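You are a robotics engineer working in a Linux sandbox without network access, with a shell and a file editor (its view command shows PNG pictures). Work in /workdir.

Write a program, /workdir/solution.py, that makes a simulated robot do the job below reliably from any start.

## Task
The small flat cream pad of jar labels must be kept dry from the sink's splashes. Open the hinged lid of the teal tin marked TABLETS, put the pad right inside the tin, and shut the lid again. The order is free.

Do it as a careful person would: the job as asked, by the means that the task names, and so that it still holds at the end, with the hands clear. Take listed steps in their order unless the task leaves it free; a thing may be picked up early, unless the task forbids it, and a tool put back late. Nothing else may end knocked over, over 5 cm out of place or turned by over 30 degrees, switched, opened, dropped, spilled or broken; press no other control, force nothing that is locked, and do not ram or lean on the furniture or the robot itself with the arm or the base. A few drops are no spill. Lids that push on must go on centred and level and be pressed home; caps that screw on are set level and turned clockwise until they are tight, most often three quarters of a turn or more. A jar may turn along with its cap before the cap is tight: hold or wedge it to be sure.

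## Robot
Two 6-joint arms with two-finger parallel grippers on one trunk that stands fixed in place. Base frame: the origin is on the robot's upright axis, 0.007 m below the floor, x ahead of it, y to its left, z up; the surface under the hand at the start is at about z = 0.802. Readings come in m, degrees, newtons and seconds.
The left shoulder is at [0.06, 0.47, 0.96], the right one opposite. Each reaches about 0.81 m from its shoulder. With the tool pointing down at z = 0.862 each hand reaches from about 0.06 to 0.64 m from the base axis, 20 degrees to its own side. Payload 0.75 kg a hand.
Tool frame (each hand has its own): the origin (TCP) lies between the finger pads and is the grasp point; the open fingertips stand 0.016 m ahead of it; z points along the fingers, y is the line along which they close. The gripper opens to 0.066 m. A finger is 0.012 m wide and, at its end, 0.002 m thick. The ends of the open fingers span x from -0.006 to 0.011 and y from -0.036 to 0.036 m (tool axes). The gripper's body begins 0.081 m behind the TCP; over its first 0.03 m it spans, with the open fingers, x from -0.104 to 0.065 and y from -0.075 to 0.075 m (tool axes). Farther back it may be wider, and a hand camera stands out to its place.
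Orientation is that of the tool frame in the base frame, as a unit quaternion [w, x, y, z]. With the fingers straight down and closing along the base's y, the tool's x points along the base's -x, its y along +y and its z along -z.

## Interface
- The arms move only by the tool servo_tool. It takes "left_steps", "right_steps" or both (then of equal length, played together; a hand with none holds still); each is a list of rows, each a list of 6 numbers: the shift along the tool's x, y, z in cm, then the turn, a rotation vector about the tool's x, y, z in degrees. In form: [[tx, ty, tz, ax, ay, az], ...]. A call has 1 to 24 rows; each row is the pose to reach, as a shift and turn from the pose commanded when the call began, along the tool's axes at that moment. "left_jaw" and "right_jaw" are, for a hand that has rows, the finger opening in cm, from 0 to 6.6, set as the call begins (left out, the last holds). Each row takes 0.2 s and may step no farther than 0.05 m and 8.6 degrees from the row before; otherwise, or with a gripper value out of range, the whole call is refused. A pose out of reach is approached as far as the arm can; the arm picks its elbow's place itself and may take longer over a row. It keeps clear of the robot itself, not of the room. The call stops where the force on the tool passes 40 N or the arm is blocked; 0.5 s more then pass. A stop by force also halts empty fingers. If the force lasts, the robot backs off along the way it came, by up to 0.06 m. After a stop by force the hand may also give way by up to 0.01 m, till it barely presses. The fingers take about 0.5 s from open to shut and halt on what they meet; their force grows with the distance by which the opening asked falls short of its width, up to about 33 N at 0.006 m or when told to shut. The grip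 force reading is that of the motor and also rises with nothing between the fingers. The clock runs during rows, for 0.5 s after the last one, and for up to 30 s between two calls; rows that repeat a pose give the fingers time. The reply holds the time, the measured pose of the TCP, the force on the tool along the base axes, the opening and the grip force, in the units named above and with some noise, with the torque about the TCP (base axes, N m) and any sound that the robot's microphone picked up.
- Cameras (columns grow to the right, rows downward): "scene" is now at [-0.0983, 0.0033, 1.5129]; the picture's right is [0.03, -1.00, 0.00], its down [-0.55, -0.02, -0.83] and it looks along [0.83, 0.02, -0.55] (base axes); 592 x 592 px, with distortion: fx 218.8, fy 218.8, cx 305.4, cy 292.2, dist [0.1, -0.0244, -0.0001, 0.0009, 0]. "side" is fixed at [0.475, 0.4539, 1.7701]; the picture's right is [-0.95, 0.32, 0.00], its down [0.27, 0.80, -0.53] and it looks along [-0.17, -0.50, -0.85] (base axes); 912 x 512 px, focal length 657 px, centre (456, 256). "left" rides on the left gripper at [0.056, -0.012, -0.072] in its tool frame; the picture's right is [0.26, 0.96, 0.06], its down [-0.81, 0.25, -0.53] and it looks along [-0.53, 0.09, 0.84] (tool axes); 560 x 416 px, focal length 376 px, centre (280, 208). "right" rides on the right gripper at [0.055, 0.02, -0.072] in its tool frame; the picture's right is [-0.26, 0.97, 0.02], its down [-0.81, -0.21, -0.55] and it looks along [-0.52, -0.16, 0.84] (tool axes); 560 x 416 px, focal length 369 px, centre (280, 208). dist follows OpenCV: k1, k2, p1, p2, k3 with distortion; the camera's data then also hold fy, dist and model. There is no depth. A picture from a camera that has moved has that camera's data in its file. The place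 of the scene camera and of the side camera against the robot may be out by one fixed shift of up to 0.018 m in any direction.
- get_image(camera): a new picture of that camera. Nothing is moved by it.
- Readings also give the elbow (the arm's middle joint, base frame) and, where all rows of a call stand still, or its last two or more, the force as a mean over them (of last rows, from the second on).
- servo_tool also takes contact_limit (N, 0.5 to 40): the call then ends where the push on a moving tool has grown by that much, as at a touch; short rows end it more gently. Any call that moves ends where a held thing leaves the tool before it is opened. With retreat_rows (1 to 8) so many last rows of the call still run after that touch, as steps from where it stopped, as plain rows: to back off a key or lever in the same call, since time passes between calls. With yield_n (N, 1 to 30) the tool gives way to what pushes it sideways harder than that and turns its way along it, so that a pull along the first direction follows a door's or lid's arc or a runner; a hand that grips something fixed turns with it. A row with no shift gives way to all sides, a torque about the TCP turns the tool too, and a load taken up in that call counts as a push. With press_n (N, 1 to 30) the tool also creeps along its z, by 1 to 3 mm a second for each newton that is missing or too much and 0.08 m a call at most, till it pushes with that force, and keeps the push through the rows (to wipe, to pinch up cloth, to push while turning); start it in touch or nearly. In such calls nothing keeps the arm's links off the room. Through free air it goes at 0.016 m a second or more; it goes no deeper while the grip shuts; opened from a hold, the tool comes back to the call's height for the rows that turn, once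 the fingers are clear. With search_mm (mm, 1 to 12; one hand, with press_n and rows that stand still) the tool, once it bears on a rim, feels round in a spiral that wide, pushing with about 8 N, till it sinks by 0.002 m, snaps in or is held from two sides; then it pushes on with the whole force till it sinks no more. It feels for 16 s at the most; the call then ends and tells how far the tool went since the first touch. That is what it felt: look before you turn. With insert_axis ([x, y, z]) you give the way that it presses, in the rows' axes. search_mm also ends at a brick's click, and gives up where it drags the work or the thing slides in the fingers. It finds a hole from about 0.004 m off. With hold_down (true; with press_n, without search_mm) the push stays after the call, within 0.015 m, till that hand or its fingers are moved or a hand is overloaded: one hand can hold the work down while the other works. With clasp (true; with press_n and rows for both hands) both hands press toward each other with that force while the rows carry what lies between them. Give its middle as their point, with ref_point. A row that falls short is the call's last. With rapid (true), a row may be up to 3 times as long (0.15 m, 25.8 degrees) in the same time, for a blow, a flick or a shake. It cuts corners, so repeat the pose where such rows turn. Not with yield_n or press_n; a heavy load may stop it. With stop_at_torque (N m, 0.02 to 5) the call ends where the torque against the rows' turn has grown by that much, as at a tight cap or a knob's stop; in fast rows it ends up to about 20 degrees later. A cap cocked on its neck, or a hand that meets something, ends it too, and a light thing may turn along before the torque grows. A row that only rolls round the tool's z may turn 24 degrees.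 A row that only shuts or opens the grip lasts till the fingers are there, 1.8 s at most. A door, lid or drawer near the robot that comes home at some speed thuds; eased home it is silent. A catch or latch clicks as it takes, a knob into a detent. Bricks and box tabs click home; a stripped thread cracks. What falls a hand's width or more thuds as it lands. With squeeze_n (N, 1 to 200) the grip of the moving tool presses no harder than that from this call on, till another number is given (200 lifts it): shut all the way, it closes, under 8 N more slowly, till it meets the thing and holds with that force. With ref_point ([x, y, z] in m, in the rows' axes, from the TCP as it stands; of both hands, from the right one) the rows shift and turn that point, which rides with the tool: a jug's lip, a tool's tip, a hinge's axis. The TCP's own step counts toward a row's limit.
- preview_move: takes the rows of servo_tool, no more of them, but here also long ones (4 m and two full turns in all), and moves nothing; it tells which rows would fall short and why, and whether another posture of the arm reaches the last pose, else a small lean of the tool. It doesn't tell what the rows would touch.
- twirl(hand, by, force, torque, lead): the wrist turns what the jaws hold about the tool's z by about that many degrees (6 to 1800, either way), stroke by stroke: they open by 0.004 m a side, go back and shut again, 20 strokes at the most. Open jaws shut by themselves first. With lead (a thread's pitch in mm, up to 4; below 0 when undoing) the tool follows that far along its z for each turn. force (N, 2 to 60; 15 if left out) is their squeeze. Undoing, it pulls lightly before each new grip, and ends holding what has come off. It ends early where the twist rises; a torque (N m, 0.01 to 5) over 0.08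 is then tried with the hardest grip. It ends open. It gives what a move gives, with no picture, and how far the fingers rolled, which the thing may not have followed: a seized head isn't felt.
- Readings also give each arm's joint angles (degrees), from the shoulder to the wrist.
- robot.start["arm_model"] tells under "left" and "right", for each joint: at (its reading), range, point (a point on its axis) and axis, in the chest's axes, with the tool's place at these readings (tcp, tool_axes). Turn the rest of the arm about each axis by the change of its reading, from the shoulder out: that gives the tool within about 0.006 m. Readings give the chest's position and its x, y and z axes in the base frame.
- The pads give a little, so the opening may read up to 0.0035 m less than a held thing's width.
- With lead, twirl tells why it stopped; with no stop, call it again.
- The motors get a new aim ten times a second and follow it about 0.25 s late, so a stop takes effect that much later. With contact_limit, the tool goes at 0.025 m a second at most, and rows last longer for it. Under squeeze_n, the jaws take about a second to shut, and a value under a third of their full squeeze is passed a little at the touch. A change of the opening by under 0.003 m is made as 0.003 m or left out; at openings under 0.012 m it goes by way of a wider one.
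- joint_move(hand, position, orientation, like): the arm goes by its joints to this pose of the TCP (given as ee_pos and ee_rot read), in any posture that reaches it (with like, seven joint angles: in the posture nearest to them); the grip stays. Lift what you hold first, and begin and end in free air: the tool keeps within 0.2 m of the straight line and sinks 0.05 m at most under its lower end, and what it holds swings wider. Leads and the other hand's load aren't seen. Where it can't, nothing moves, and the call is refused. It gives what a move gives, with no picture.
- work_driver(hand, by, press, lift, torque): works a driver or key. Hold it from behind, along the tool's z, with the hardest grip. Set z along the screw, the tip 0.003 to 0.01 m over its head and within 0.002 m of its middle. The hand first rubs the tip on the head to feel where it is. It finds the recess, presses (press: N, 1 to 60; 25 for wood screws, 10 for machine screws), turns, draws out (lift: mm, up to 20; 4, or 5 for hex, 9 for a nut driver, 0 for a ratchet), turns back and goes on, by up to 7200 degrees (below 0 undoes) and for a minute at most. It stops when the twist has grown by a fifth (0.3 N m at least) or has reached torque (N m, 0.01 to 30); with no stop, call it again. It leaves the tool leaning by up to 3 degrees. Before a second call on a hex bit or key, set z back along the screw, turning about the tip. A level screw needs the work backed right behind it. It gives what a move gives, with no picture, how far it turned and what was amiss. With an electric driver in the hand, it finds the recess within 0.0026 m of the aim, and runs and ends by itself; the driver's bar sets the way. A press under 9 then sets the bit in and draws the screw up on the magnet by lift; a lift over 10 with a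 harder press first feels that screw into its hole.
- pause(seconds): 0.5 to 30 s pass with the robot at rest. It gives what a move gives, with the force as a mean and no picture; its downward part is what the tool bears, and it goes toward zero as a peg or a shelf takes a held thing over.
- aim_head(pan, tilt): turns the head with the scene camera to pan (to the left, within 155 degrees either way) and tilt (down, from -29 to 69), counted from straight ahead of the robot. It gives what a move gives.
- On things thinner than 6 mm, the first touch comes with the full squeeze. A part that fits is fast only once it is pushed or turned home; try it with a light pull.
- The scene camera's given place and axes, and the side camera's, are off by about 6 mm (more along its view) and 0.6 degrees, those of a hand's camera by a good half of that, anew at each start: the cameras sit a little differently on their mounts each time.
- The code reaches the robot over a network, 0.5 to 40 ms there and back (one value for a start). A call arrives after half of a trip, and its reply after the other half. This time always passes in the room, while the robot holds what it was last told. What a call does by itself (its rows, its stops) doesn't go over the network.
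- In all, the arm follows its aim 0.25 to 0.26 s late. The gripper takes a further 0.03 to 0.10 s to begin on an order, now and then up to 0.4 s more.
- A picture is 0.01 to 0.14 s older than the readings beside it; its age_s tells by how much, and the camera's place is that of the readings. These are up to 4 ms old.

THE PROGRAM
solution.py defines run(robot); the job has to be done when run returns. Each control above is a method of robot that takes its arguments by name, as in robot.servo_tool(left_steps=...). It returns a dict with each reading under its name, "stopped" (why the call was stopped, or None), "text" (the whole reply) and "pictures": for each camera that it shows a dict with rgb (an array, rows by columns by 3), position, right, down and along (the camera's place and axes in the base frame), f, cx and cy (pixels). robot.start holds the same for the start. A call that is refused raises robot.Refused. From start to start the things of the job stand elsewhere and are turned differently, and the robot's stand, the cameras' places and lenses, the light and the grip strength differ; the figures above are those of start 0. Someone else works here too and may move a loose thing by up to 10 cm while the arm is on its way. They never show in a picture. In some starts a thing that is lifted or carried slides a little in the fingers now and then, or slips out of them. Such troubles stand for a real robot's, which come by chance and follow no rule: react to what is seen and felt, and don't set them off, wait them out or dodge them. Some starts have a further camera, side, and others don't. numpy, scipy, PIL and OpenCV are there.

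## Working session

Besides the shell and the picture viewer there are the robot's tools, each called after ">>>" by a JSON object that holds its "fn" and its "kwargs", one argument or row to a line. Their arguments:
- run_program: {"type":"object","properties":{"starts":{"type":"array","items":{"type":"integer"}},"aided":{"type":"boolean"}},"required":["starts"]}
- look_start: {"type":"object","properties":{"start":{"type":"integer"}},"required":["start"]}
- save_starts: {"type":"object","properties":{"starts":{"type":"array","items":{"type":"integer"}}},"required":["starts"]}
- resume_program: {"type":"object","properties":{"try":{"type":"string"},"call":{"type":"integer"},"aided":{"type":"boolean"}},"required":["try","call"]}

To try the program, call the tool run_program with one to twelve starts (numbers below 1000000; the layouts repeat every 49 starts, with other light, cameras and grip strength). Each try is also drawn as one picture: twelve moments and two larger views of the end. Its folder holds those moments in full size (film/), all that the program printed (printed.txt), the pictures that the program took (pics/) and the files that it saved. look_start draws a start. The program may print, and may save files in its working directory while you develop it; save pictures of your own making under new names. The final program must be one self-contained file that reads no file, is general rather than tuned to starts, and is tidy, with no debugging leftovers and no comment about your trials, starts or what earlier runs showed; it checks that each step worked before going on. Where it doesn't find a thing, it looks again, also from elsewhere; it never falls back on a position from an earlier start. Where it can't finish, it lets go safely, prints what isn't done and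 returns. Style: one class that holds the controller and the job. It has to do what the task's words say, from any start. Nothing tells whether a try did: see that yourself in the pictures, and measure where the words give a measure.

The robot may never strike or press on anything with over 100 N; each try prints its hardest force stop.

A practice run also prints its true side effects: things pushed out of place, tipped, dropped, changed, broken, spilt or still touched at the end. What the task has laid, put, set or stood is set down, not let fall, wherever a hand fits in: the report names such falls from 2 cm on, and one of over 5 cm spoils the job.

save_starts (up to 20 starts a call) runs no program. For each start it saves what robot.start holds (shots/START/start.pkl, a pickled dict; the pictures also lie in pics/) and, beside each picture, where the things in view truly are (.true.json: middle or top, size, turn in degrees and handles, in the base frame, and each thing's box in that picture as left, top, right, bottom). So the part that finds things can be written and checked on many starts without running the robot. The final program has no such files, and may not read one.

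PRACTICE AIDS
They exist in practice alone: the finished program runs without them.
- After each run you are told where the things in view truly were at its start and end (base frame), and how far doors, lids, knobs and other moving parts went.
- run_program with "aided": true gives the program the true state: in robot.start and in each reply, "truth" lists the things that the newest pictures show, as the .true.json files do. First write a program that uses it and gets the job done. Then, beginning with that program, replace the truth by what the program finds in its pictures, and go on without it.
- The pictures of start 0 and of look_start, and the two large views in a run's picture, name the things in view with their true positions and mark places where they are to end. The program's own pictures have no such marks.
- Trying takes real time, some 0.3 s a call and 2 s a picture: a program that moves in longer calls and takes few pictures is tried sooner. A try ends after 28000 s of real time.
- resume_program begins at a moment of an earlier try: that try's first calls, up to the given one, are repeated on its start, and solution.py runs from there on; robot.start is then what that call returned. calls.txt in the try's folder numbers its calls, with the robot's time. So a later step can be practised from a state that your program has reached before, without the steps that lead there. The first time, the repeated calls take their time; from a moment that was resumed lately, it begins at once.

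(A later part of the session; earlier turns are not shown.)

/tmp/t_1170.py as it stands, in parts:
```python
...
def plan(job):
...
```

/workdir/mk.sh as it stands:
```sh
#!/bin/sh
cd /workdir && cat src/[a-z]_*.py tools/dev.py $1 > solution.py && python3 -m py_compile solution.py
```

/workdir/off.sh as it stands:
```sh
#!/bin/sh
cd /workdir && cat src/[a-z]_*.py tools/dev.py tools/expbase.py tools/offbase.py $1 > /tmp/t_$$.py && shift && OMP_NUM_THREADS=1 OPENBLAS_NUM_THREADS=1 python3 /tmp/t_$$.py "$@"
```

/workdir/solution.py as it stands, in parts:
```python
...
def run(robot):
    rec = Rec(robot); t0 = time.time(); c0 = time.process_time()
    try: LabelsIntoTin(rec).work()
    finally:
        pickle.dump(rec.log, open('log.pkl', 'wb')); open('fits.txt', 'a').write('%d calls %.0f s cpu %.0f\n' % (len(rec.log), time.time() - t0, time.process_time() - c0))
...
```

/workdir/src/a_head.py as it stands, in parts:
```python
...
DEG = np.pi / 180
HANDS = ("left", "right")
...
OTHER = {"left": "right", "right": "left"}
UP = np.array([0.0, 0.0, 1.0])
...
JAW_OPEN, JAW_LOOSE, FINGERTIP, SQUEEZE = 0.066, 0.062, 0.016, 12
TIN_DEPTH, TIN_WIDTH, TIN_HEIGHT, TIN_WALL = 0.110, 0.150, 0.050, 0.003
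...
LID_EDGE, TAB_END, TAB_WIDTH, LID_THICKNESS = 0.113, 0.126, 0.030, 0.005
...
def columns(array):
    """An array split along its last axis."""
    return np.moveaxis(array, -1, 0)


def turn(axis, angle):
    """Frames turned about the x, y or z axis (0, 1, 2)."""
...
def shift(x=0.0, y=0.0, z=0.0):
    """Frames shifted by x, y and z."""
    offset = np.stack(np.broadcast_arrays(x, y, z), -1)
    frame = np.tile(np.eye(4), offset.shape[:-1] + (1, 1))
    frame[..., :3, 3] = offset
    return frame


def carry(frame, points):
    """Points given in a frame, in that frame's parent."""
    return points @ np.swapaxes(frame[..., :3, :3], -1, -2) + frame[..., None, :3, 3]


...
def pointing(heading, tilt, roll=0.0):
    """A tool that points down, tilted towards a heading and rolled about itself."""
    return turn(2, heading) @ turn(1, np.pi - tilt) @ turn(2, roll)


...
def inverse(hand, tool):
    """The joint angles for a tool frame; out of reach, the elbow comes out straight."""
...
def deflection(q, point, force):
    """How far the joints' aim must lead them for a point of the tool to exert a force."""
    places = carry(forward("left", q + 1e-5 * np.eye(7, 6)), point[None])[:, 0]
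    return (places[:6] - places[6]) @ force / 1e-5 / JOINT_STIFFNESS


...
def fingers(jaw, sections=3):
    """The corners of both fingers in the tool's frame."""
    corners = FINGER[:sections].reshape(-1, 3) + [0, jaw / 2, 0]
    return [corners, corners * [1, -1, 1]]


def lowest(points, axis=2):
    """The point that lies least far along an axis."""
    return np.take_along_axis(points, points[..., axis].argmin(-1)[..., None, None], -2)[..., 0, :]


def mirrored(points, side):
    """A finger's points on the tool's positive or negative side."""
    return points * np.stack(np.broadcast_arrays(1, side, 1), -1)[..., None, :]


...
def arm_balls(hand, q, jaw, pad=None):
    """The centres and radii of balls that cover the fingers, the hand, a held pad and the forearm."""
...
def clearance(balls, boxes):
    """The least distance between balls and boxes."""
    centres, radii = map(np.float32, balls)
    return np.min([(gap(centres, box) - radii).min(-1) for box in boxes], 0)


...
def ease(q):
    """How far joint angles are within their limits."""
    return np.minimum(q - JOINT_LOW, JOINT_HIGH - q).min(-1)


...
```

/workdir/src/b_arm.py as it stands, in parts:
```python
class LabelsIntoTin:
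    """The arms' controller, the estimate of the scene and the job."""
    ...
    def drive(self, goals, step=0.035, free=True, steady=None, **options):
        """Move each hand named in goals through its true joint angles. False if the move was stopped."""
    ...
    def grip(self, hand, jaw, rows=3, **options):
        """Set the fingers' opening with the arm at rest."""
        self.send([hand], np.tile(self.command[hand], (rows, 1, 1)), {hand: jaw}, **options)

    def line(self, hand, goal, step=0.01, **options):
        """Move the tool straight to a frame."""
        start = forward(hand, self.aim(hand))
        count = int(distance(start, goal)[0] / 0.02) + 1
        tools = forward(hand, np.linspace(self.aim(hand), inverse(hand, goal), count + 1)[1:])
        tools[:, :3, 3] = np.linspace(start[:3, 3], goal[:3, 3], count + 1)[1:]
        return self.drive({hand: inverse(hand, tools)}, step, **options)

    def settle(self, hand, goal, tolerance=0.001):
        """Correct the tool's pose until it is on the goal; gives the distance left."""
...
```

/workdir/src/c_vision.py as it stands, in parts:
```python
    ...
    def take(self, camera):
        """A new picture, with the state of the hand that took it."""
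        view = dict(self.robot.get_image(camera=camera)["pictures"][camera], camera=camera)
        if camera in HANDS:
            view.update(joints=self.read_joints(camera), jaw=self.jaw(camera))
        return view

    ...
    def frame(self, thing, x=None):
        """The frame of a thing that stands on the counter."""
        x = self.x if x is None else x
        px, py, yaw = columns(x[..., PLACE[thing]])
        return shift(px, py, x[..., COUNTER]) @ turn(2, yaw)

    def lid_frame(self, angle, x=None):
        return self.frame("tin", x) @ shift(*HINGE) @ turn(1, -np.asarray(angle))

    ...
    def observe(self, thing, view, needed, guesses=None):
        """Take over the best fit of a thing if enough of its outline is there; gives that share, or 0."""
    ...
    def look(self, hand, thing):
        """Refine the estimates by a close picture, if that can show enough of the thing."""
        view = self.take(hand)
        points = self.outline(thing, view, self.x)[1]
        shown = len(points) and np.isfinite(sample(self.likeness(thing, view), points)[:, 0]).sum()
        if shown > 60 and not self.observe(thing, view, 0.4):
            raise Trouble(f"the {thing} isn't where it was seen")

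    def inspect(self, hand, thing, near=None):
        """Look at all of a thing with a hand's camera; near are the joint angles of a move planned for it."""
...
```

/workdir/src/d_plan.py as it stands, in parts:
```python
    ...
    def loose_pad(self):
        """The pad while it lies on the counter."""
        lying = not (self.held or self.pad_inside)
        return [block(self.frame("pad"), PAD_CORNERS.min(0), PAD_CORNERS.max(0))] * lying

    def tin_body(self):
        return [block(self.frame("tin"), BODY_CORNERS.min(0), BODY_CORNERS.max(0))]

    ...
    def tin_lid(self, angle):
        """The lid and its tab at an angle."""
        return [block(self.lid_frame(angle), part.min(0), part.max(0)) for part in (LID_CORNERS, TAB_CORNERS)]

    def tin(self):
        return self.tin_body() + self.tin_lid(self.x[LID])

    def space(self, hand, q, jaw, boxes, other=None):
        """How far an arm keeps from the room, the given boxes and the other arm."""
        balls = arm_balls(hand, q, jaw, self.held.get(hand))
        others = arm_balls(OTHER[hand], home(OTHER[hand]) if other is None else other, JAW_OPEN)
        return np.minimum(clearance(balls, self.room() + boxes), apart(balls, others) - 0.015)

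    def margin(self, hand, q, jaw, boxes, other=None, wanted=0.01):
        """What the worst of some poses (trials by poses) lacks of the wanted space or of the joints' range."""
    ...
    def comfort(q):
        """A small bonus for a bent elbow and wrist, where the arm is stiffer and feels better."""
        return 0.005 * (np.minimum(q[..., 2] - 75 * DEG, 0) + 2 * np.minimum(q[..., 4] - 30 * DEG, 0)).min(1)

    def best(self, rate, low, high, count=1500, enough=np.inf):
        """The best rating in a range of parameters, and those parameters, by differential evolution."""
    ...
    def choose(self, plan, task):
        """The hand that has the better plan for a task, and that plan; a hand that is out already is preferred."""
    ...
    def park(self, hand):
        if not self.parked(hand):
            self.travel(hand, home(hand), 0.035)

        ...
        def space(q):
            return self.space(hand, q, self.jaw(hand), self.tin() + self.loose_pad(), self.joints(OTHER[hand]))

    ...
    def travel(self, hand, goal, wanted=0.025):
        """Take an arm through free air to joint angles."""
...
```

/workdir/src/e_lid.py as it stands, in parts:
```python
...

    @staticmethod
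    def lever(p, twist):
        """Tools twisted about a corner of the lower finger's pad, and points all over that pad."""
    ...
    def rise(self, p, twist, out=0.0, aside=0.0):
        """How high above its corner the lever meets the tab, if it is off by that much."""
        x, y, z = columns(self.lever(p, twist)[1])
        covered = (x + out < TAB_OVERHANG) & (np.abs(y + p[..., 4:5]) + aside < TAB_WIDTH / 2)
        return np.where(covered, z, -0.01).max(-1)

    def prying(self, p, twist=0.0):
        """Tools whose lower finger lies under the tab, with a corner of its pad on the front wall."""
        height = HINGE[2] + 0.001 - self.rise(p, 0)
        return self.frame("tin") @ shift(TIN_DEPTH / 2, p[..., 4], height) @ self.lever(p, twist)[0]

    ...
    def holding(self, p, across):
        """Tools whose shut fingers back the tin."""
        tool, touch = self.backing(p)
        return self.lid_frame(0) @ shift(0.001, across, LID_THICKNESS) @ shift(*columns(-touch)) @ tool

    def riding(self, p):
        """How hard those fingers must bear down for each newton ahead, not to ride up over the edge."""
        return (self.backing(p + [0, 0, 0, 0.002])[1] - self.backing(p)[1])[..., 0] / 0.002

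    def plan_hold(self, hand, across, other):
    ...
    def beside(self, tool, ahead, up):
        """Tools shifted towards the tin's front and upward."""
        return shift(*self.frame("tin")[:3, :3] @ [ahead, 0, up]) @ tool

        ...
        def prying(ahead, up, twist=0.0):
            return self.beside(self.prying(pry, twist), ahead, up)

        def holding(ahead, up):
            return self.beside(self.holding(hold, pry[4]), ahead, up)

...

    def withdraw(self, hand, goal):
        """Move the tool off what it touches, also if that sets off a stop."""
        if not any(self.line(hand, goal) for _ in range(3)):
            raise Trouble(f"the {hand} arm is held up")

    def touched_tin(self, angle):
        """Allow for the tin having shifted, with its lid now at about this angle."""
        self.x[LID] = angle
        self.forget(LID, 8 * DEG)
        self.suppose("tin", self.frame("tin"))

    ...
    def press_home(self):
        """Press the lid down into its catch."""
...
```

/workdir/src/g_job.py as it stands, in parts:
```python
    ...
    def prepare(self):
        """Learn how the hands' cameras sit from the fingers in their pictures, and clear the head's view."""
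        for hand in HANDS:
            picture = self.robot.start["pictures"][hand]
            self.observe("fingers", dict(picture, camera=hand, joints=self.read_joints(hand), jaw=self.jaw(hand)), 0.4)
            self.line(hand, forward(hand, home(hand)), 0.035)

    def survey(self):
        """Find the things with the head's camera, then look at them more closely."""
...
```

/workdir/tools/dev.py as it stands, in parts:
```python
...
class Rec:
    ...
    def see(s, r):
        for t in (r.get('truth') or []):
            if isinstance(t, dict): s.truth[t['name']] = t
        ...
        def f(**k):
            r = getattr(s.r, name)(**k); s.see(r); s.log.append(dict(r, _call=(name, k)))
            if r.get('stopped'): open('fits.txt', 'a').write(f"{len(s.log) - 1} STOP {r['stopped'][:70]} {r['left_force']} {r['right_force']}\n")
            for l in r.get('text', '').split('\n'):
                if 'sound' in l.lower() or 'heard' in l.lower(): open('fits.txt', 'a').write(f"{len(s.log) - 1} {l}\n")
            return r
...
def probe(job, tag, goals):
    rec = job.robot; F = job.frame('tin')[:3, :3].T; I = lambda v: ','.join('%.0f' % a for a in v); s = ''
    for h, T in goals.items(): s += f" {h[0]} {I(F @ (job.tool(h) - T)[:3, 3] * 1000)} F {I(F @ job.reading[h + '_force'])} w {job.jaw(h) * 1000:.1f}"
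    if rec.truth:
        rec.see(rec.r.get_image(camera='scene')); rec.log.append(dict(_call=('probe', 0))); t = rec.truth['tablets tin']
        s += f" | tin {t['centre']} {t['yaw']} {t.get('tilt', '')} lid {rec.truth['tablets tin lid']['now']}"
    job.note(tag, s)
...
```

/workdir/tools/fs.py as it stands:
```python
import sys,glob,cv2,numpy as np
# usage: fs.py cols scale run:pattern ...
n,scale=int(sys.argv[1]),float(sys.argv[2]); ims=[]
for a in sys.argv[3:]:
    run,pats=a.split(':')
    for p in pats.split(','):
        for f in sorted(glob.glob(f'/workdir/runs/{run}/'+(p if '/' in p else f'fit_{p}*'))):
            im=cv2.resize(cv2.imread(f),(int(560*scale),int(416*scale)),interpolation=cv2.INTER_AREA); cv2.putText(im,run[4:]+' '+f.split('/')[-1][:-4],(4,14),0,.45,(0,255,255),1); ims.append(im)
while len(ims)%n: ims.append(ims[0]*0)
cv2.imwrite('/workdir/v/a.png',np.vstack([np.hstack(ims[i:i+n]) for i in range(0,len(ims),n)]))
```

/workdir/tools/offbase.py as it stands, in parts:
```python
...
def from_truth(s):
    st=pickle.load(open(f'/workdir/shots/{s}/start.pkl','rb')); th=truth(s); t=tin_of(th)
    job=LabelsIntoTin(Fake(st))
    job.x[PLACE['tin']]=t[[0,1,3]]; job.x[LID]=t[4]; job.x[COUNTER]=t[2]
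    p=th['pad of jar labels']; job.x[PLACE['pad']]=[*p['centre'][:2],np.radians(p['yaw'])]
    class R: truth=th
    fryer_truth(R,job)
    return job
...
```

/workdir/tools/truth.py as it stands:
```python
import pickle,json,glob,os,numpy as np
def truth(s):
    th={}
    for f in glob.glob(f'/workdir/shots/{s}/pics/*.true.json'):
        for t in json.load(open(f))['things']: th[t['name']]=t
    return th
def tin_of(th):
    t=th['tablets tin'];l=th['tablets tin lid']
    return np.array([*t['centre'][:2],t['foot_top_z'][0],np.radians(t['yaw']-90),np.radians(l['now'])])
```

```bash
cd /workdir && cat tools/offbase.py && python3 - <<'E'
import re
s=open('src/e_lid.py').read()
a=s.index('    @staticmethod\n    def lever'); b=s.index('    def withdraw')
new='''    def beside(self, tool, ahead, up=0.0):
        """Tools shifted towards the tin's front and upward."""
        return shift(*self.frame("tin")[:3, :3] @ [ahead, 0, up]) @ tool

    def bracing(self, p):
        """Tools that have a corner of the lower finger's pad on the tin's front wall."""
        flip, heading, slope, roll, across, height = columns(p)
        flip = np.copysign(1, flip)
        tool = pointing(np.pi + heading, np.pi / 2 - slope, flip * np.pi / 2 + roll)
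        corner = lowest(carry(tool, mirrored(fingers(JAW_OPEN, 1)[0], -flip)), 0)
        return self.frame("tin") @ shift(TIN_DEPTH / 2, across, height) @ shift(*columns(-corner)) @ tool

    def plan_brace(self, hand, other=None):
        def rate(p):
            tool = self.bracing(p)
            q = inverse(hand, np.stack([tool, self.beside(tool, 0.03, 0.005)], 1))
            balls = arm_balls(hand, q[:, 0], JAW_OPEN)
            # Only the pad's rubber grips, and it touches only if it faces the wall far more than the tip does.
            _, facing, ahead = columns(np.abs(self.frame("tin")[:3, 0] @ tool[:, :3, :3]))
            boxes = self.tin_lid(0) + self.tin_lid(6 * DEG) + self.loose_pad()
            return (self.margin(hand, q, JAW_OPEN, boxes, other, 0.006) + 0.5 * self.comfort(q)
                    + 5 * np.minimum(clearance(balls, self.tin_body()) + 0.0003, 0)
                    + 0.1 * np.minimum(np.minimum(facing - 2 * ahead, facing - 0.6), 0)
                    + 0.01 * np.minimum(facing - 0.8, 0) - 4 * p[:, 4] ** 2)

        return self.best(rate, [-1, -1.9, 0, -1.6, -0.04, 0.012], [1, 1.9, 1.2, 1.6, 0.04, 0.042], 3000)

    def pinching(self, p):
        """Tools that take the tab by its sides or by its faces."""
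        quarter, sweep, yaw, roll, across = columns(p)
        quarter = np.floor(quarter)
        middle = shift(TAB_END - 0.005, across * (quarter % 2), 0.003)
        return (self.lid_frame(0) @ middle @ turn(0, quarter * np.pi / 2 + roll) @ turn(2, yaw)
                @ turn(1, sweep - np.pi / 2) @ shift(-0.0034, 0, 0.006 - FINGERTIP))

    def plan_pinch(self, hand, other=None):
        def rate(p):
            tool = self.pinching(p)
            q = inverse(hand, np.stack([tool, self.beside(tool, 0.025), self.beside(tool, 0, 0.02)], 1))
            return (self.margin(hand, q, jaw, self.loose_pad(), other, 0.006) + 0.5 * self.comfort(q)
                    + 3 * np.minimum(clearance(arm_balls(hand, q[:, 0], jaw), self.tin()) - 0.0015, 0)
                    - 0.015 * (p[:, 2:4] ** 2).sum(1))

        plans = []
        for quarter, jaw in enumerate((0.046, 0.022) * 2):
            plans.append((*self.best(rate, [quarter, -2, -0.5, -0.5, -0.01], [quarter, 2, 0.5, 0.5, 0.01], 500), jaw))
        return max(plans, key=lambda plan: plan[0])

    def plan_release(self, hand):
        """Plans for pinching the tab with this hand and bracing with the other; each has the first choice once."""
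        holder, plans = OTHER[hand], []
        for pinch in (None, self.plan_pinch(hand)[1]):
            score, brace = self.plan_brace(holder, None if pinch is None else inverse(hand, self.pinching(pinch)))
            more, pinch, jaw = self.plan_pinch(hand, inverse(holder, self.bracing(brace)))
            plans.append((score + more, brace, pinch, jaw))
        return max(plans, key=lambda plan: plan[0])

    def release_catch(self):
        """Pull the tab forward and up, while a finger's pad of the other hand holds the tin down by its front wall."""
        def pinching(ahead, up=0.0):
            return self.beside(self.pinching(pinch), ahead, up)

        def bracing(ahead, up=0.0):
            return self.beside(self.bracing(brace), ahead, up)

        hand, brace, pinch, jaw = self.choose(self.plan_release, "release the catch")
        holder = OTHER[hand]
        self.park(hand)
        self.inspect(holder, "tin", inverse(holder, bracing(0)))
        self.travel(holder, inverse(holder, bracing(0.03, 0.005)))
        self.look(holder, "tin")
        self.settle(holder, bracing(0.006), 0.002)
        self.inspect(hand, "tin", inverse(hand, pinching(0)))
        self.grip(hand, jaw, 1)
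        self.travel(hand, inverse(hand, pinching(0.025)))
        self.look(hand, "tin")
        self.settle(hand, pinching(0.006), 0.0015)
        self.line(hand, pinching(0), 0.004, free=False)
        self.grip(hand, 0, 4)
        self.probe('set', {hand: pinching(0), holder: bracing(0)})  # DEV
        self.line(holder, bracing(0), 0.004, free=False)
        tip, front = np.array([0, -np.sign(brace[0]) * JAW_OPEN / 2, FINGERTIP]), self.frame("tin")[:3, 0]
        q, held = inverse(hand, pinching(0)), inverse(holder, bracing(0))
        for pull, lift in ((10, 0), (12, 5), (14, 10), (16, 15), (20, 20)):
            goals = {hand: [q + deflection(q, 0.01 * UP, pull * front + lift * UP)],
                     holder: [held + deflection(held, tip, -pull * front - lift / 2 * UP)]}
            done = self.drive(goals, 0.004, free=False, steady=holder)
            self.probe((pull, lift), {hand: pinching(0), holder: bracing(0)})  # DEV
            up = self.tool(hand)[2, 3] - pinching(0)[2, 3]
            if up > 0.008 or not done:
                break
        self.drive({hand: [inverse(hand, pinching(-0.002, 0.02))], holder: [held]}, 0.004, free=False, steady=holder)
        self.probe((0, 0), {hand: pinching(0), holder: bracing(0)})  # DEV
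        self.withdraw(holder, bracing(0.008))
        self.grip(hand, jaw)
        self.withdraw(hand, pinching(0.025, 0.02))
        self.touched_tin(8 * DEG)
        self.park(hand)
        self.grip(hand, JAW_OPEN, 1)
        self.withdraw(holder, bracing(0.03, 0.005))
        self.inspect(holder, "tin")

'''
open('src/e_lid.py','w').write(s[:a]+new+s[b:])
E
cat > /tmp/o1.py <<'E'
import sys
for s in map(int,sys.argv[1].split(',')):
    job=from_truth(s); job.joints=home; t0=time.time()
    out=[]
    for h in HANDS:
        sc,b,p,jaw=job.plan_release(h); out.append((sc,h,b,p))
    sc,h,b,p=max(out,key=lambda o:o[0]); D=np.abs(job.frame('tin')[:3,0]@job.bracing(b)[:3,:3])
    print(s,'fr %.0f'%(job.x[34]/DEG),[round(1e3*o[0]) for o in out],h[0],'brace',(b[1:4]/DEG).round().astype(int),(b[4:]*1e3).round().astype(int),D[1:].round(2),'pinch',int(p[0]),(p[1:4]/DEG).round().astype(int),'%.0fs'%(time.time()-t0),flush=True)
E
(./off.sh /tmp/o1.py 1,2,4,6,8,9,10,11,12,13,14,16,20,22,24 > /tmp/a.txt &  ./off.sh /tmp/o1.py 25,26,27,28,29,31,34,37,42,43,44,46,47,48 > /tmp/b.txt; wait); cat /tmp/a.txt /tmp/b.txt
```

```text
import glob,sys,os
exec(open('/workdir/tools/truth.py').read())
class Fake:
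    Refused=Exception
    def __init__(s,st): s.start=st; s.log=[0]
def from_truth(s):
    st=pickle.load(open(f'/workdir/shots/{s}/start.pkl','rb')); th=truth(s); t=tin_of(th)
    job=LabelsIntoTin(Fake(st))
    job.x[PLACE['tin']]=t[[0,1,3]]; job.x[LID]=t[4]; job.x[COUNTER]=t[2]
    p=th['pad of jar labels']; job.x[PLACE['pad']]=[*p['centre'][:2],np.radians(p['yaw'])]
    class R: truth=th
    fryer_truth(R,job)
    return job
def replay(run):
    """Yields (job, view, truth) for each hand picture of a logged run, with the doubt loosened as a run would."""
    L=pickle.load(open(f'/workdir/runs/{run}/log.pkl','rb')); rec=Rec(Fake(L[0])); job=LabelsIntoTin(rec)
    for h in HANDS: job.observe('fingers',dict(L[0]['pictures'][h],camera=h,joints=job.read_joints(h),jaw=job.jaw(h)),.4)
    first=True
    for i,r in enumerate(L[1:],1):
        rec.see(r); n,k=r['_call']
        if n=='get_image':
            c=k['camera']
            if first:
                first=False; t=rec.tin(); job.x[PLACE['tin']]=t[:3]; job.x[LID]=t[3]; job.x[COUNTER]=t[4]; job.forget(np.r_[PLACE['tin'],LID,COUNTER],[.002,.002,.02,.02,.001]); job.x[PLACE['pad']]=rec.pad(); fryer_truth(rec,job)
            v=dict(r['pictures'][c],camera=c)
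            if c in HANDS: v.update(joints=job.read_joints(c),jaw=job.jaw(c))
            yield i,job,v,rec
        elif 'left_ee_pos' in r:
            old={h:job.tool(h) for h in HANDS}; job.reading=r
            for h in HANDS:
                m,t=distance(old[h],job.tool(h))
                if m>.001: job.loosen(OFFSETS[h],JOINT_DRIFT*np.sqrt(min(m+.2*t+.01,.5)))
def sheet(ims,n,scale,out='/workdir/v/a.png'):
    ims=[cv2.resize(im,None,fx=scale,fy=scale,interpolation=cv2.INTER_AREA) for im in ims]
    while len(ims)%n: ims.append(ims[0]*0)
    cv2.imwrite(out,np.vstack([np.hstack(ims[i:i+n]) for i in range(0,len(ims),n)]))
LabelsIntoTin.offline=True
1 fr 33 [-40, -27] r brace [66 15 54] [40 29] [0.8 0.4] pinch 2 [115 -16  16] 5s
2 fr -71 [-49, -30] r brace [-90  35 -78] [-1 42] [0.98 0.01] pinch 1 [ 8 29 18] 7s
4 fr -193 [-17, -17] l brace [57 47 28] [ 6 28] [0.74 0.37] pinch 1 [-71  -1 -18] 7s
6 fr 21 [-69, -117] l brace [-109   28  -86] [-40  42] [0.93 0.28] pinch 0 [-115  -11  -11] 4s
8 fr -36 [-127, -132] l brace [-72  31 -48] [-15  30] [0.81 0.26] pinch 3 [90  0  0] 3s
9 fr -260 [-15, -62] l brace [81 16 52] [ 4 29] [0.8  0.15] pinch 1 [ -3  20 -22] 7s
10 fr -266 [-8, -77] l brace [83 14 58] [15 35] [0.86 0.13] pinch 1 [ 6 20 -9] 6s
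11 fr -190 [-22, -18] r brace [-69  24 -47] [ 0 27] [0.78 0.33] pinch 3 [-28 -12  16] 8s
12 fr -266 [-34, -71] l brace [105  31  85] [26 42] [0.95 0.23] pinch 1 [ 6 18  1] 7s
13 fr 82 [-4, -58] l brace [83 14 61] [17 36] [0.88 0.12] pinch 3 [ -3 -19  -4] 7s
14 fr -66 [-133, -116] r brace [-109   22  -88] [-22  42] [0.94 0.3 ] pinch 1 [-34  28 -18] 4s
16 fr -234 [-13, -7] r brace [-44  54 -29] [-28  36] [0.85 0.42] pinch 3 [-74 -10  17] 6s
20 fr -113 [-25, -10] r brace [-80  17 -47] [-40  24] [0.76 0.16] pinch 2 [ 40   3 -10] 7s
22 fr -82 [-56, -11] r brace [-78  27 -58] [-19  37] [0.88 0.18] pinch 1 [23 29 23] 6s
24 fr -207 [-17, -7] r brace [-66  20 -53] [-13  31] [0.81 0.38] pinch 1 [66  8 20] 8s
25 fr -137 [-3, -14] l brace [61 31 50] [20 34] [0.83 0.42] pinch 1 [-70   6 -17] 9s
26 fr -205 [-14, -6] r brace [-64  25 -51] [-14  30] [0.81 0.4 ] pinch 1 [68  7 22] 8s
27 fr -19 [-128, -135] l brace [-74  29 -52] [-17  33] [0.84 0.25] pinch 2 [-73   0   0] 3s
28 fr 71 [-42, -92] l brace [108  30  86] [12 42] [0.94 0.27] pinch 1 [23 21  0] 5s
29 fr -83 [-41, -13] r brace [-78  26 -49] [-10  30] [0.8  0.19] pinch 1 [23 26 29] 7s
31 fr -251 [-11, -58] l brace [85 11 66] [34 42] [0.92 0.08] pinch 3 [ -8 -18   2] 7s
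34 fr -99 [-88, -14] r brace [-86  15 -70] [-23  42] [0.94 0.07] pinch 1 [-24  29 -21] 6s
37 fr -178 [-17, -12] r brace [-74  15 -43] [-40  27] [0.71 0.27] pinch 0 [-48  -1 -12] 9s
42 fr -156 [-4, -20] l brace [62 32 50] [20 32] [0.84 0.4 ] pinch 3 [ 54  -9 -17] 8s
43 fr -137 [-4, -14] l brace [61 35 44] [18 30] [0.81 0.4 ] pinch 1 [-75  11 -18] 8s
44 fr -115 [-32, -7] r brace [-82  18 -56] [-14  34] [0.84 0.14] pinch 1 [50 20 27] 8s
46 fr -262 [-21, -88] l brace [89 11 80] [36 42] [0.98 0.02] pinch 1 [ 7 21  2] 6s
47 fr -35 [-127, -129] l brace [-63  38 -35] [ 1 26] [0.74 0.36] pinch 0 [-87   0   0] 4s
48 fr -162 [-17, -4] r brace [-75  25 -58] [-21  37] [0.88 0.23] pinch 1 [20 17  6] 9s
```

```bash
cd /workdir && cp src/e_lid.py tools/e_lid_w2.txt && cp tools/e_lid_twist.txt src/e_lid.py && cat > e.py <<'E'
def st(job,h,T):
    rec=job.robot; rec.see(rec.r.get_image(camera='scene')); t=rec.truth['tablets tin']; F=job.frame('tin')[:3,:3].T
    d=F@(job.tool(h)-T)[:3,3]*1000; f=F@job.reading[h+'_force']; g=F@job.reading[OTHER[h]+'_force']
    return '[%.0f,%.0f,%.0f F%.0f/%.0f y%.0f t%s L%s]'%(*d,f[0],g[0],(t['yaw']-90-job.x[34]/DEG+180)%360-180,t['tilt'],abs(rec.truth['tablets tin lid']['now']))
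def work(job):
    job.prepare(); job.survey(); rec=job.robot; hand,holder='left','right'
    for hd,sl,ro,ac,ax,H in ((82,14,62,0,90,16),(82,14,62,10,90,16),(82,14,62,-8,90,16),(84,14,74,5,90,16),(82,14,62,0,90,22),(78,14,50,0,90,16)):
        c=[]
        for flip in (1,-1):
            p=np.array([flip,hd*DEG,sl*DEG,ro*DEG,ac/1e3,ax*DEG]); q=inverse(hand,np.stack([job.prying(p),job.prying(p,24*DEG)]))
            c.append((min(job.space(hand,q,JAW_OPEN,[]).min(),.1*ease(q).min()),clearance(arm_balls(hand,q,JAW_OPEN),job.tin_lid(0)[:1]).min(),p))
        m,m2,p=max(c,key=lambda c:c[0]); print(hd,sl,ro,ac,ax,H,'m %.0f %.0f rise %.0f %.0f'%(1e3*m,1e3*m2,1e3*job.rise(p,0),1e3*job.rise(p,24*DEG)),end=' ')
        if m<0.002: print(); continue
        pose=lambda x,z,tw=0: job.beside(job.prying(p,tw*DEG),x,z)
        hold=job.plan_hold(holder,p[4],inverse(hand,pose(0,0,24)))[1]; holding=lambda a,u: job.beside(job.holding(hold,p[4]),a,u)
        job.inspect(holder,'tin'); job.travel(holder,inverse(holder,holding(-.015,.035)))
        job.inspect(hand,'tin',inverse(hand,pose(0,0))); job.travel(hand,inverse(hand,pose(.03,0))); job.look(hand,'tin'); job.look(holder,'tin')
        job.settle(hand,pose(.004,-.002),.0015); job.grip(holder,0); job.settle(holder,holding(-.012,0),.002); job.line(holder,holding(-.001,0),.005,free=False)
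        tip,front=np.array([0,-np.sign(p[0])*JAW_OPEN/2,FINGERTIP]),job.frame('tin')[:3,0]; brace=inverse(holder,holding(0,0)); counter=front-job.riding(hold)*UP
        for force,tw in ((H,0),(H,8),(H,16),(H,24),(H,4),(0,4)):
            lever=inverse(hand,pose(0,-.002,tw))
            ok=job.drive({hand:[lever+deflection(lever,tip,-force*front)],holder:[brace+deflection(brace,FINGERTIP*UP,force*counter)]},.006,free=False,steady=holder)
            if tw!=4: print(st(job,hand,pose(0,0,tw)),end='' if ok else 'STOP')
        print()
        job.withdraw(holder,holding(-.012,.004)); job.withdraw(hand,pose(.035,-.002)); job.withdraw(holder,holding(-.015,.035)); job.grip(holder,JAW_OPEN); job.touched_tin(0)
        job.inspect(hand,'tin')
        if rec.tin()[3]>DEG: job.press_home()
LabelsIntoTin.work=work
E
./mk.sh e.py
```

```text
(no output)
```

>>> {"fn": "run_program", "kwargs": {
  "starts": [10],
  "aided": true
}}

```text
start 10: the program crashed; ended at 29 s after 15 calls; force stops 0; side effects: none; picture: runs/034_start10/film.png
truly, at the start (base frame, m): tablets tin lid middle [0.49, -0.015, 0.959], turned to -0.0 degrees (shut 0.0, open 100.0); pad of jar labels middle [0.391, 0.134, 0.908], turned 28.0 degrees; tablets tin middle [0.49, -0.016, 0.93], turned -176.0 degrees; left fryer dial middle [0.597, 0.242, 1.153], turned to 0.0 degrees (shut 0.0, open 240.0); right fryer dial middle [0.596, 0.067, 1.153], turned to 0.0 degrees (shut 0.0, open 240.0)
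truly, at the end (base frame, m): tablets tin lid middle [0.49, -0.015, 0.959], turned to -0.0 degrees (shut 0.0, open 100.0); pad of jar labels middle [0.391, 0.134, 0.908], turned 28.0 degrees; tablets tin middle [0.49, -0.016, 0.93], turned -176.0 degrees; right fryer drawer middle [0.638, 0.067, 0.982], slid to 0.0 (shut 0.0, open 0.2); right fryer dial middle [0.596, 0.067, 1.153], turned to 0.0 degrees (shut 0.0, open 240.0); left fryer drawer middle [0.639, 0.242, 0.982], slid to 0.0 (shut 0.0, open 0.2); left fryer dial middle [0.597, 0.242, 1.153], turned to 0.0 degrees (shut 0.0, open 240.0); air fryer middle [0.732, 0.154, 1.058], turned -90.0 degrees
truly, parts that move: tablets tin lid turns from 0 (shut) to 100 (open) degrees: -0 at the start, -0 to -0 on the way, -0 at the end; left fryer dial turns from 0 (shut) to 240 (open) degrees: 0 at the start, 0 to 0 on the way, 0 at the end; right fryer dial turns from 0 (shut) to 240 (open) degrees: 0 at the start, 0 to 0 on the way, 0 at the end; right fryer drawer slides from 0 (shut) to 200 (open) mm: 0 at the start, 0 to 0 on the way, 0 at the end; left fryer drawer slides from 0 (shut) to 200 (open) mm: 0 at the start, 0 to 0 on the way, 0 at the end
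82 14 62 0 90 16 m 2 0 rise 19 27 Traceback (most recent call last):
  File "<frozen runpy>", line 203, in _run_module_as_main
  File "<frozen runpy>", line 88, in _run_code
  File "solution.py", line 1414, in run
    try: LabelsIntoTin(rec).work()
         ~~~~~~~~~~~~~~~~~~~~~~~^^
  File "solution.py", line 1433, in work
    job.inspect(hand,'tin',inverse(hand,pose(0,0))); job.travel(hand,inverse(hand,pose(.03,0))); job.look(hand,'tin'); job.look(holder,'tin')
                                                                                                 ~~~~~~~~^^^^^^^^^^^^
  File "solution.py", line 746, in look
    raise Trouble(f"the {thing} isn't where it was seen")
<run_path>.Trouble: the tin isn't where it was seen
```

```bash
cd /workdir && tail -3 runs/034_start10/fits.txt; python3 tools/fs.py 2 0.8 034_start10:fit_015 032_start9:$(grep -B1 TROUBLE runs/032_start9/fits.txt | head -1 | awk '{printf "fit_%03d", $1}'); grep -B1 TROUBLE runs/032_start9/fits.txt
```

```text
13 tin/left [0.88] at 0.491 -0.012 94 z0 0.909 lid 0.3 rel [-2.  1.  2.]
15 tin/left [0.33, 0.3, 0.33] at 0.491 -0.011 94 z0 0.907 lid 0.6 rel [-1.  2.  2.]
16 calls 39 s cpu 4
60 tin/right [0.32, 0.32, 0.32] at 0.478 -0.034 101 z0 0.910 lid 0.2 rel [-3. -0. -1.]
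60 TROUBLE the tin isn't where it was seen
--
144 tin/left [0.4, 0.38, 0.39] at 0.484 -0.048 100 z0 0.909 lid 0.4 rel [ 4. -1. -2.]
144 TROUBLE the tin isn't where it was seen
--
246 tin/left [0.65, 0.73, 0.73] at 0.494 -0.055 99 z0 0.910 lid 0.7 rel [ 0. -0.  0.]
246 TROUBLE the catch holdsTraceback (most recent call last):
  File "/workdir/tools/fs.py", line 10, in <module>
    cv2.imwrite('/workdir/v/a.png',np.vstack([np.hstack(ims[i:i+n]) for i in range(0,len(ims),n)]))
                                   ~~~~~~~~~^^^^^^^^^^^^^^^^^^^^^^^^^^^^^^^^^^^^^^^^^^^^^^^^^^^^^^
    return _nx.concatenate(arrs, 0, dtype=dtype, casting=casting)
           ~~~~~~~~~~~~~~~^^^^^^^^^^^^^^^^^^^^^^^^^^^^^^^^^^^^^^^
ValueError: need at least one array to concatenate
```

View /workdir/v/a.png

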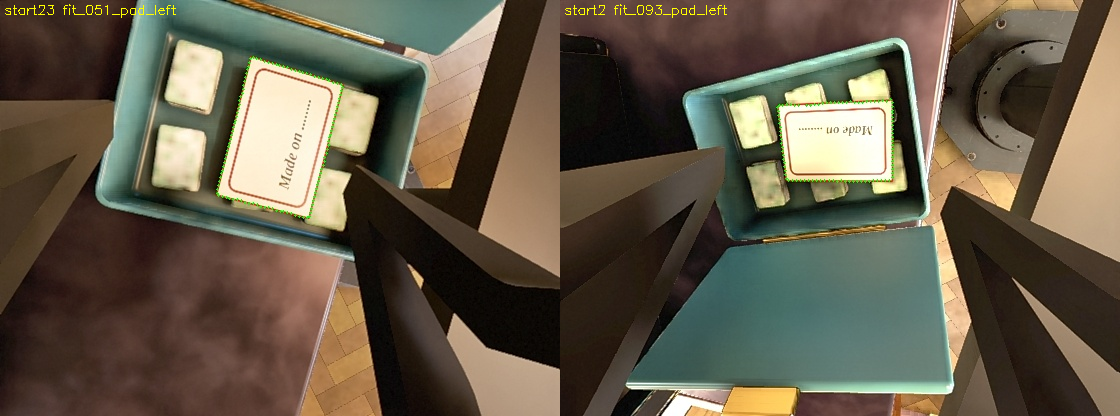

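```bash
cd /workdir && cat tools/fs.py; python3 tools/fs.py 3 0.8 034_start10:015 032_start9:060,144
```

```text
import sys,glob,cv2,numpy as np
# usage: fs.py cols scale run:pattern ...
n,scale=int(sys.argv[1]),float(sys.argv[2]); ims=[]
for a in sys.argv[3:]:
    run,pats=a.split(':')
    for p in pats.split(','):
        for f in sorted(glob.glob(f'/workdir/runs/{run}/'+(p if '/' in p else f'fit_{p}*'))):
            im=cv2.resize(cv2.imread(f),(int(560*scale),int(416*scale)),interpolation=cv2.INTER_AREA); cv2.putText(im,run[4:]+' '+f.split('/')[-1][:-4],(4,14),0,.45,(0,255,255),1); ims.append(im)
while len(ims)%n: ims.append(ims[0]*0)
cv2.imwrite('/workdir/v/a.png',np.vstack([np.hstack(ims[i:i+n]) for i in range(0,len(ims),n)]))
```

View /workdir/v/a.png

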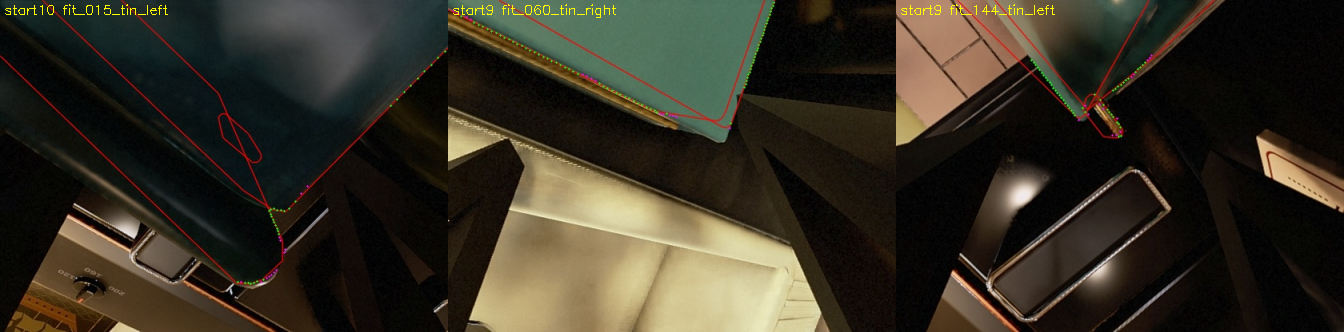

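```bash
cd /workdir && cat >> e.py <<'E'
LabelsIntoTin.look=lambda job,h,t: job.observe(t,job.take(h),.45)
E
sed -i 's/c.append((min(job.space(hand,q,JAW_OPEN,\[\]).min(),.1\*ease(q).min()),/c.append((min(job.space(hand,q,JAW_OPEN,[]).min(),.1*ease(q).min(),.004+clearance(arm_balls(hand,q,JAW_OPEN),job.tin_lid(0)[:1]+job.tin_body()).min()),/' e.py; ./mk.sh e.py
```

```text
(no output)
```

>>> {"fn": "run_program", "kwargs": {
  "starts": [10],
  "aided": true
}}

```text
start 10: the program ran to its end; ended at 182 s after 128 calls; force stops 2, the hardest at 40 N; side effects: none; picture: runs/035_start10/film.png
truly, at the start (base frame, m): tablets tin lid middle [0.49, -0.015, 0.959], turned to -0.0 degrees (shut 0.0, open 100.0); pad of jar labels middle [0.391, 0.134, 0.908], turned 28.0 degrees; tablets tin middle [0.49, -0.016, 0.93], turned -176.0 degrees; left fryer dial middle [0.597, 0.242, 1.153], turned to 0.0 degrees (shut 0.0, open 240.0); right fryer dial middle [0.596, 0.067, 1.153], turned to 0.0 degrees (shut 0.0, open 240.0)
truly, at the end (base frame, m): tablets tin lid middle [0.497, -0.017, 0.959], turned to -0.0 degrees (shut 0.0, open 100.0); pad of jar labels middle [0.391, 0.134, 0.908], turned 28.0 degrees; tablets tin middle [0.497, -0.018, 0.93], turned 179.0 degrees; right fryer drawer middle [0.638, 0.067, 0.982], slid to 0.0 (shut 0.0, open 0.2); right fryer dial middle [0.596, 0.067, 1.153], turned to 0.0 degrees (shut 0.0, open 240.0); left fryer dial middle [0.597, 0.242, 1.153], turned to 0.0 degrees (shut 0.0, open 240.0); left fryer drawer middle [0.639, 0.242, 0.982], slid to 0.0 (shut 0.0, open 0.2); air fryer middle [0.732, 0.154, 1.058], turned -90.0 degrees
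truly, parts that move: tablets tin lid turns from 0 (shut) to 100 (open) degrees: -0 at the start, -0 to 0.2 on the way, -0 at the end; left fryer dial turns from 0 (shut) to 240 (open) degrees: 0 at the start, 0 to 0 on the way, 0 at the end; right fryer dial turns from 0 (shut) to 240 (open) degrees: 0 at the start, 0 to 0 on the way, 0 at the end; right fryer drawer slides from 0 (shut) to 200 (open) mm: 0 at the start, 0 to 0 on the way, 0 at the end; left fryer drawer slides from 0 (shut) to 200 (open) mm: 0 at the start, 0 to 0 on the way, 0 at the end
82 14 62 0 90 16 m 2 0 rise 19 27 [-1,-1,-1 F27/-16 y-1 t0 L0.0][-1,2,-2 F14/-14 y-1 t0 L0.1][-1,2,-3 F12/-13 y-2 t0 L0.0][-0,2,-4 F33/-14 y-3 t1 L0.0]
82 14 62 10 90 16 m 4 -0 rise 13 22 [-1,1,-2 F31/-17 y-1 t0 L0.0][-1,2,-2 F15/-17 y-1 t0 L0.1][-1,3,-3 F12/-17 y-1 t0 L0.1][-1,4,-4 F34/-17 y-1 t0 L0.0]
82 14 62 -8 90 16 m -1 -5 rise 21 31 
84 14 74 5 90 16 m -2 -5 rise 17 32 
82 14 62 0 90 22 m 2 0 rise 19 27 [-1,1,-2 F4/-1 y-0 t0 L0.0]STOP[-1,3,-2 F21/-14 y-0 t1 L0.2][-0,5,-3 F28/-15 y-0 t1 L0.1][-0,9,-2 F-3/-1 y-0 t2 L0.1]STOP
78 14 50 0 90 16 m 4 0 rise 15 20 [-1,1,-2 F28/-18 y0 t0 L0.0][-1,1,-1 F13/-16 y0 t0 L0.0][-1,2,-2 F14/-17 y0 t0 L0.1][-1,3,-4 F33/-18 y0 t0 L0.1]
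```

```bash
cd /workdir && ls runs/035_start10/film runs/035_start10/pics | head -40 | tr '\n' ' '; head -40 runs/035_start10/calls.txt | cut -c1-60 | tr '\n' ';'; python3 -c "
import pickle; s=pickle.load(open('shots/10/start.pkl','rb')); print(s['pictures'].keys())
for i in (9,14,22,27,59,58,63):
    try: print(i,pickle.load(open(f'shots/{i}/start.pkl','rb'))['pictures'].keys())
    except Exception as e: pass"
```

```text
runs/035_start10/film: 00_0s.png 01_21s.png 02_37s.png 03_46s.png 04_63s.png 05_80s.png 06_90s.png 07_117s.png 08_123s.png 09_149s.png 10_161s.png 11_182s.png  runs/035_start10/pics: 000_left.json 000_left.png 000_right.json 000_right.png 000_scene.json 000_scene.png 000_side.json 000_side.png 005_scene.json 005_scene.png 007_left.json 007_left.png 010_left.json 010_left.png 012_right.json 012_right.png 017_left.json 017_left.png 019_left.json 019_left.png 021_right.json 021_right.png 030_scene.json 030_scene.png 032_scene.json 1 1.3 s servo_tool;2 5.8 s servo_tool;3 6.9 s aim_head;4 7.0 s get_image;5 11.0 s servo_tool;6 11.0 s get_image;7 13.1 s servo_tool;8 13.1 s get_image;9 17.2 s servo_tool;10 17.2 s get_image;11 21.1 s servo_tool;12 26.4 s servo_tool;13 26.5 s get_image;14 31.4 s servo_tool;15 31.5 s get_image;16 31.7 s get_image;17 33.2 s servo_tool;18 33.9 s servo_tool;19 35.4 s servo_tool;20 36.8 s servo_tool;21 37.5 s servo_tool;22 38.4 s servo_tool;23 40.1 s servo_tool;24 40.1 s get_image;25 41.8 s servo_tool;26 41.8 s get_image;27 43.9 s servo_tool;28 43.9 s get_image;29 45.9 s servo_tool;30 45.9 s get_image;31 49.6 s servo_tool;32 51.1 s servo_tool;33 52.1 s servo_tool;34 53.4 s servo_tool;35 54.7 s servo_tool;36 56.3 s servo_tool;37 59.9 s servo_tool;38 59.9 s get_image;39 62.6 s servo_tool;40 62.6 s get_image;dict_keys(['scene', 'right',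 'left', 'side'])
9 dict_keys(['scene', 'right', 'left', 'side'])
14 dict_keys(['scene', 'right', 'left', 'side'])
22 dict_keys(['scene', 'right', 'left', 'side'])
27 dict_keys(['scene', 'right', 'left', 'side'])
```

```bash
cd /workdir && python3 - <<'E'
import pickle
L=[r for r in pickle.load(open('runs/035_start10/log.pkl','rb'))[1:] if r['_call'][0]=='servo_tool']
two=[r['_call'][1] for r in L if 'left_steps' in r['_call'][1] and 'right_steps' in r['_call'][1]][:4]
open('solution.py','w').write('C=%r\ndef run(robot):\n    for c in C:\n        r=robot.servo_tool(**c); print(r["left_force"],r["left_torque"],r["left_gripper_width"],r["left_grasp_force"])\n        for k in ("side","left","right"): robot.get_image(camera=k)\n'%two)
E
```

```text
(no output)
```

>>> {"fn": "resume_program", "kwargs": {
  "try": "035_start10",
  "call": 22
}}

```text
start 10: the program ran to its end; ended at 46 s after 16 calls; force stops 0; side effects: tablet tin is still touched; tablet tin lid is still touched; picture: runs/036_start10/film.png
truly, at the start (base frame, m): tablets tin lid middle [0.49, -0.015, 0.959], turned to -0.0 degrees (shut 0.0, open 100.0); pad of jar labels middle [0.391, 0.134, 0.908], turned 28.0 degrees; tablets tin middle [0.49, -0.016, 0.93], turned -176.0 degrees; left fryer dial middle [0.597, 0.242, 1.153], turned to 0.0 degrees (shut 0.0, open 240.0); right fryer dial middle [0.596, 0.067, 1.153], turned to 0.0 degrees (shut 0.0, open 240.0)
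truly, at the end (base frame, m): tablets tin lid middle [0.494, -0.017, 0.96], turned to 0.0 degrees (shut 0.0, open 100.0); pad of jar labels middle [0.391, 0.134, 0.908], turned 28.0 degrees; tablets tin middle [0.493, -0.018, 0.931], turned -179.0 degrees; right fryer drawer middle [0.638, 0.067, 0.982], slid to 0.0 (shut 0.0, open 0.2); right fryer dial middle [0.596, 0.067, 1.153], turned to 0.0 degrees (shut 0.0, open 240.0); left fryer drawer middle [0.639, 0.242, 0.982], slid to 0.0 (shut 0.0, open 0.2); left fryer dial middle [0.597, 0.242, 1.153], turned to 0.0 degrees (shut 0.0, open 240.0); air fryer middle [0.732, 0.154, 1.058], turned -90.0 degrees
truly, parts that move: tablets tin lid turns from 0 (shut) to 100 (open) degrees: -0 at the start, -0 to 0.1 on the way, 0 at the end; left fryer dial turns from 0 (shut) to 240 (open) degrees: 0 at the start, 0 to 0 on the way, 0 at the end; right fryer dial turns from 0 (shut) to 240 (open) degrees: 0 at the start, 0 to 0 on the way, 0 at the end; right fryer drawer slides from 0 (shut) to 200 (open) mm: 0 at the start, 0 to 0 on the way, 0 at the end; left fryer drawer slides from 0 (shut) to 200 (open) mm: 0 at the start, 0 to 0 on the way, 0 at the end
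[-6.7, 25.7, 3.3] [0.31, 0.35, 0.24] 0.0661 0.2
[-4.0, 12.8, -9.0] [0.59, -0.38, 0.6] 0.0661 0.0
[0.2, 8.3, -7.9] [0.66, -0.25, 0.54] 0.0661 0.2
[-13.0, 32.0, -1.8] [0.01, -0.28, -0.28] 0.0661 0.6
```

```bash
cd /workdir && python3 - <<'E'
import glob,cv2,json,numpy as np
rows=[]
for cam in ('side','right','left'):
    ims=[]
    for f in sorted(glob.glob(f'runs/036_start10/pics/*_{cam}.png'))[-4:]:
        im=cv2.imread(f); j=json.load(open(f[:-3]+'json')); d=np.array([.486,.045,.945])-j['position']; z=d@j['along']; u,v=j['cx']+j['f']*(d@j['right'])/z,j['cy']+j['f']*(d@j['down'])/z
        k={'side':3.5,'right':1.5,'left':.8}[cam]
        im=cv2.warpAffine((255*(im/255)**.55).astype('u1'),np.array([[k,0,190-k*u],[0,k,160-k*v]]),(380,320),flags=cv2.INTER_CUBIC); ims.append(im)
    rows.append(np.hstack(ims))
cv2.imwrite('v/a.png',np.vstack(rows))
E
```

```text
(no output)
```

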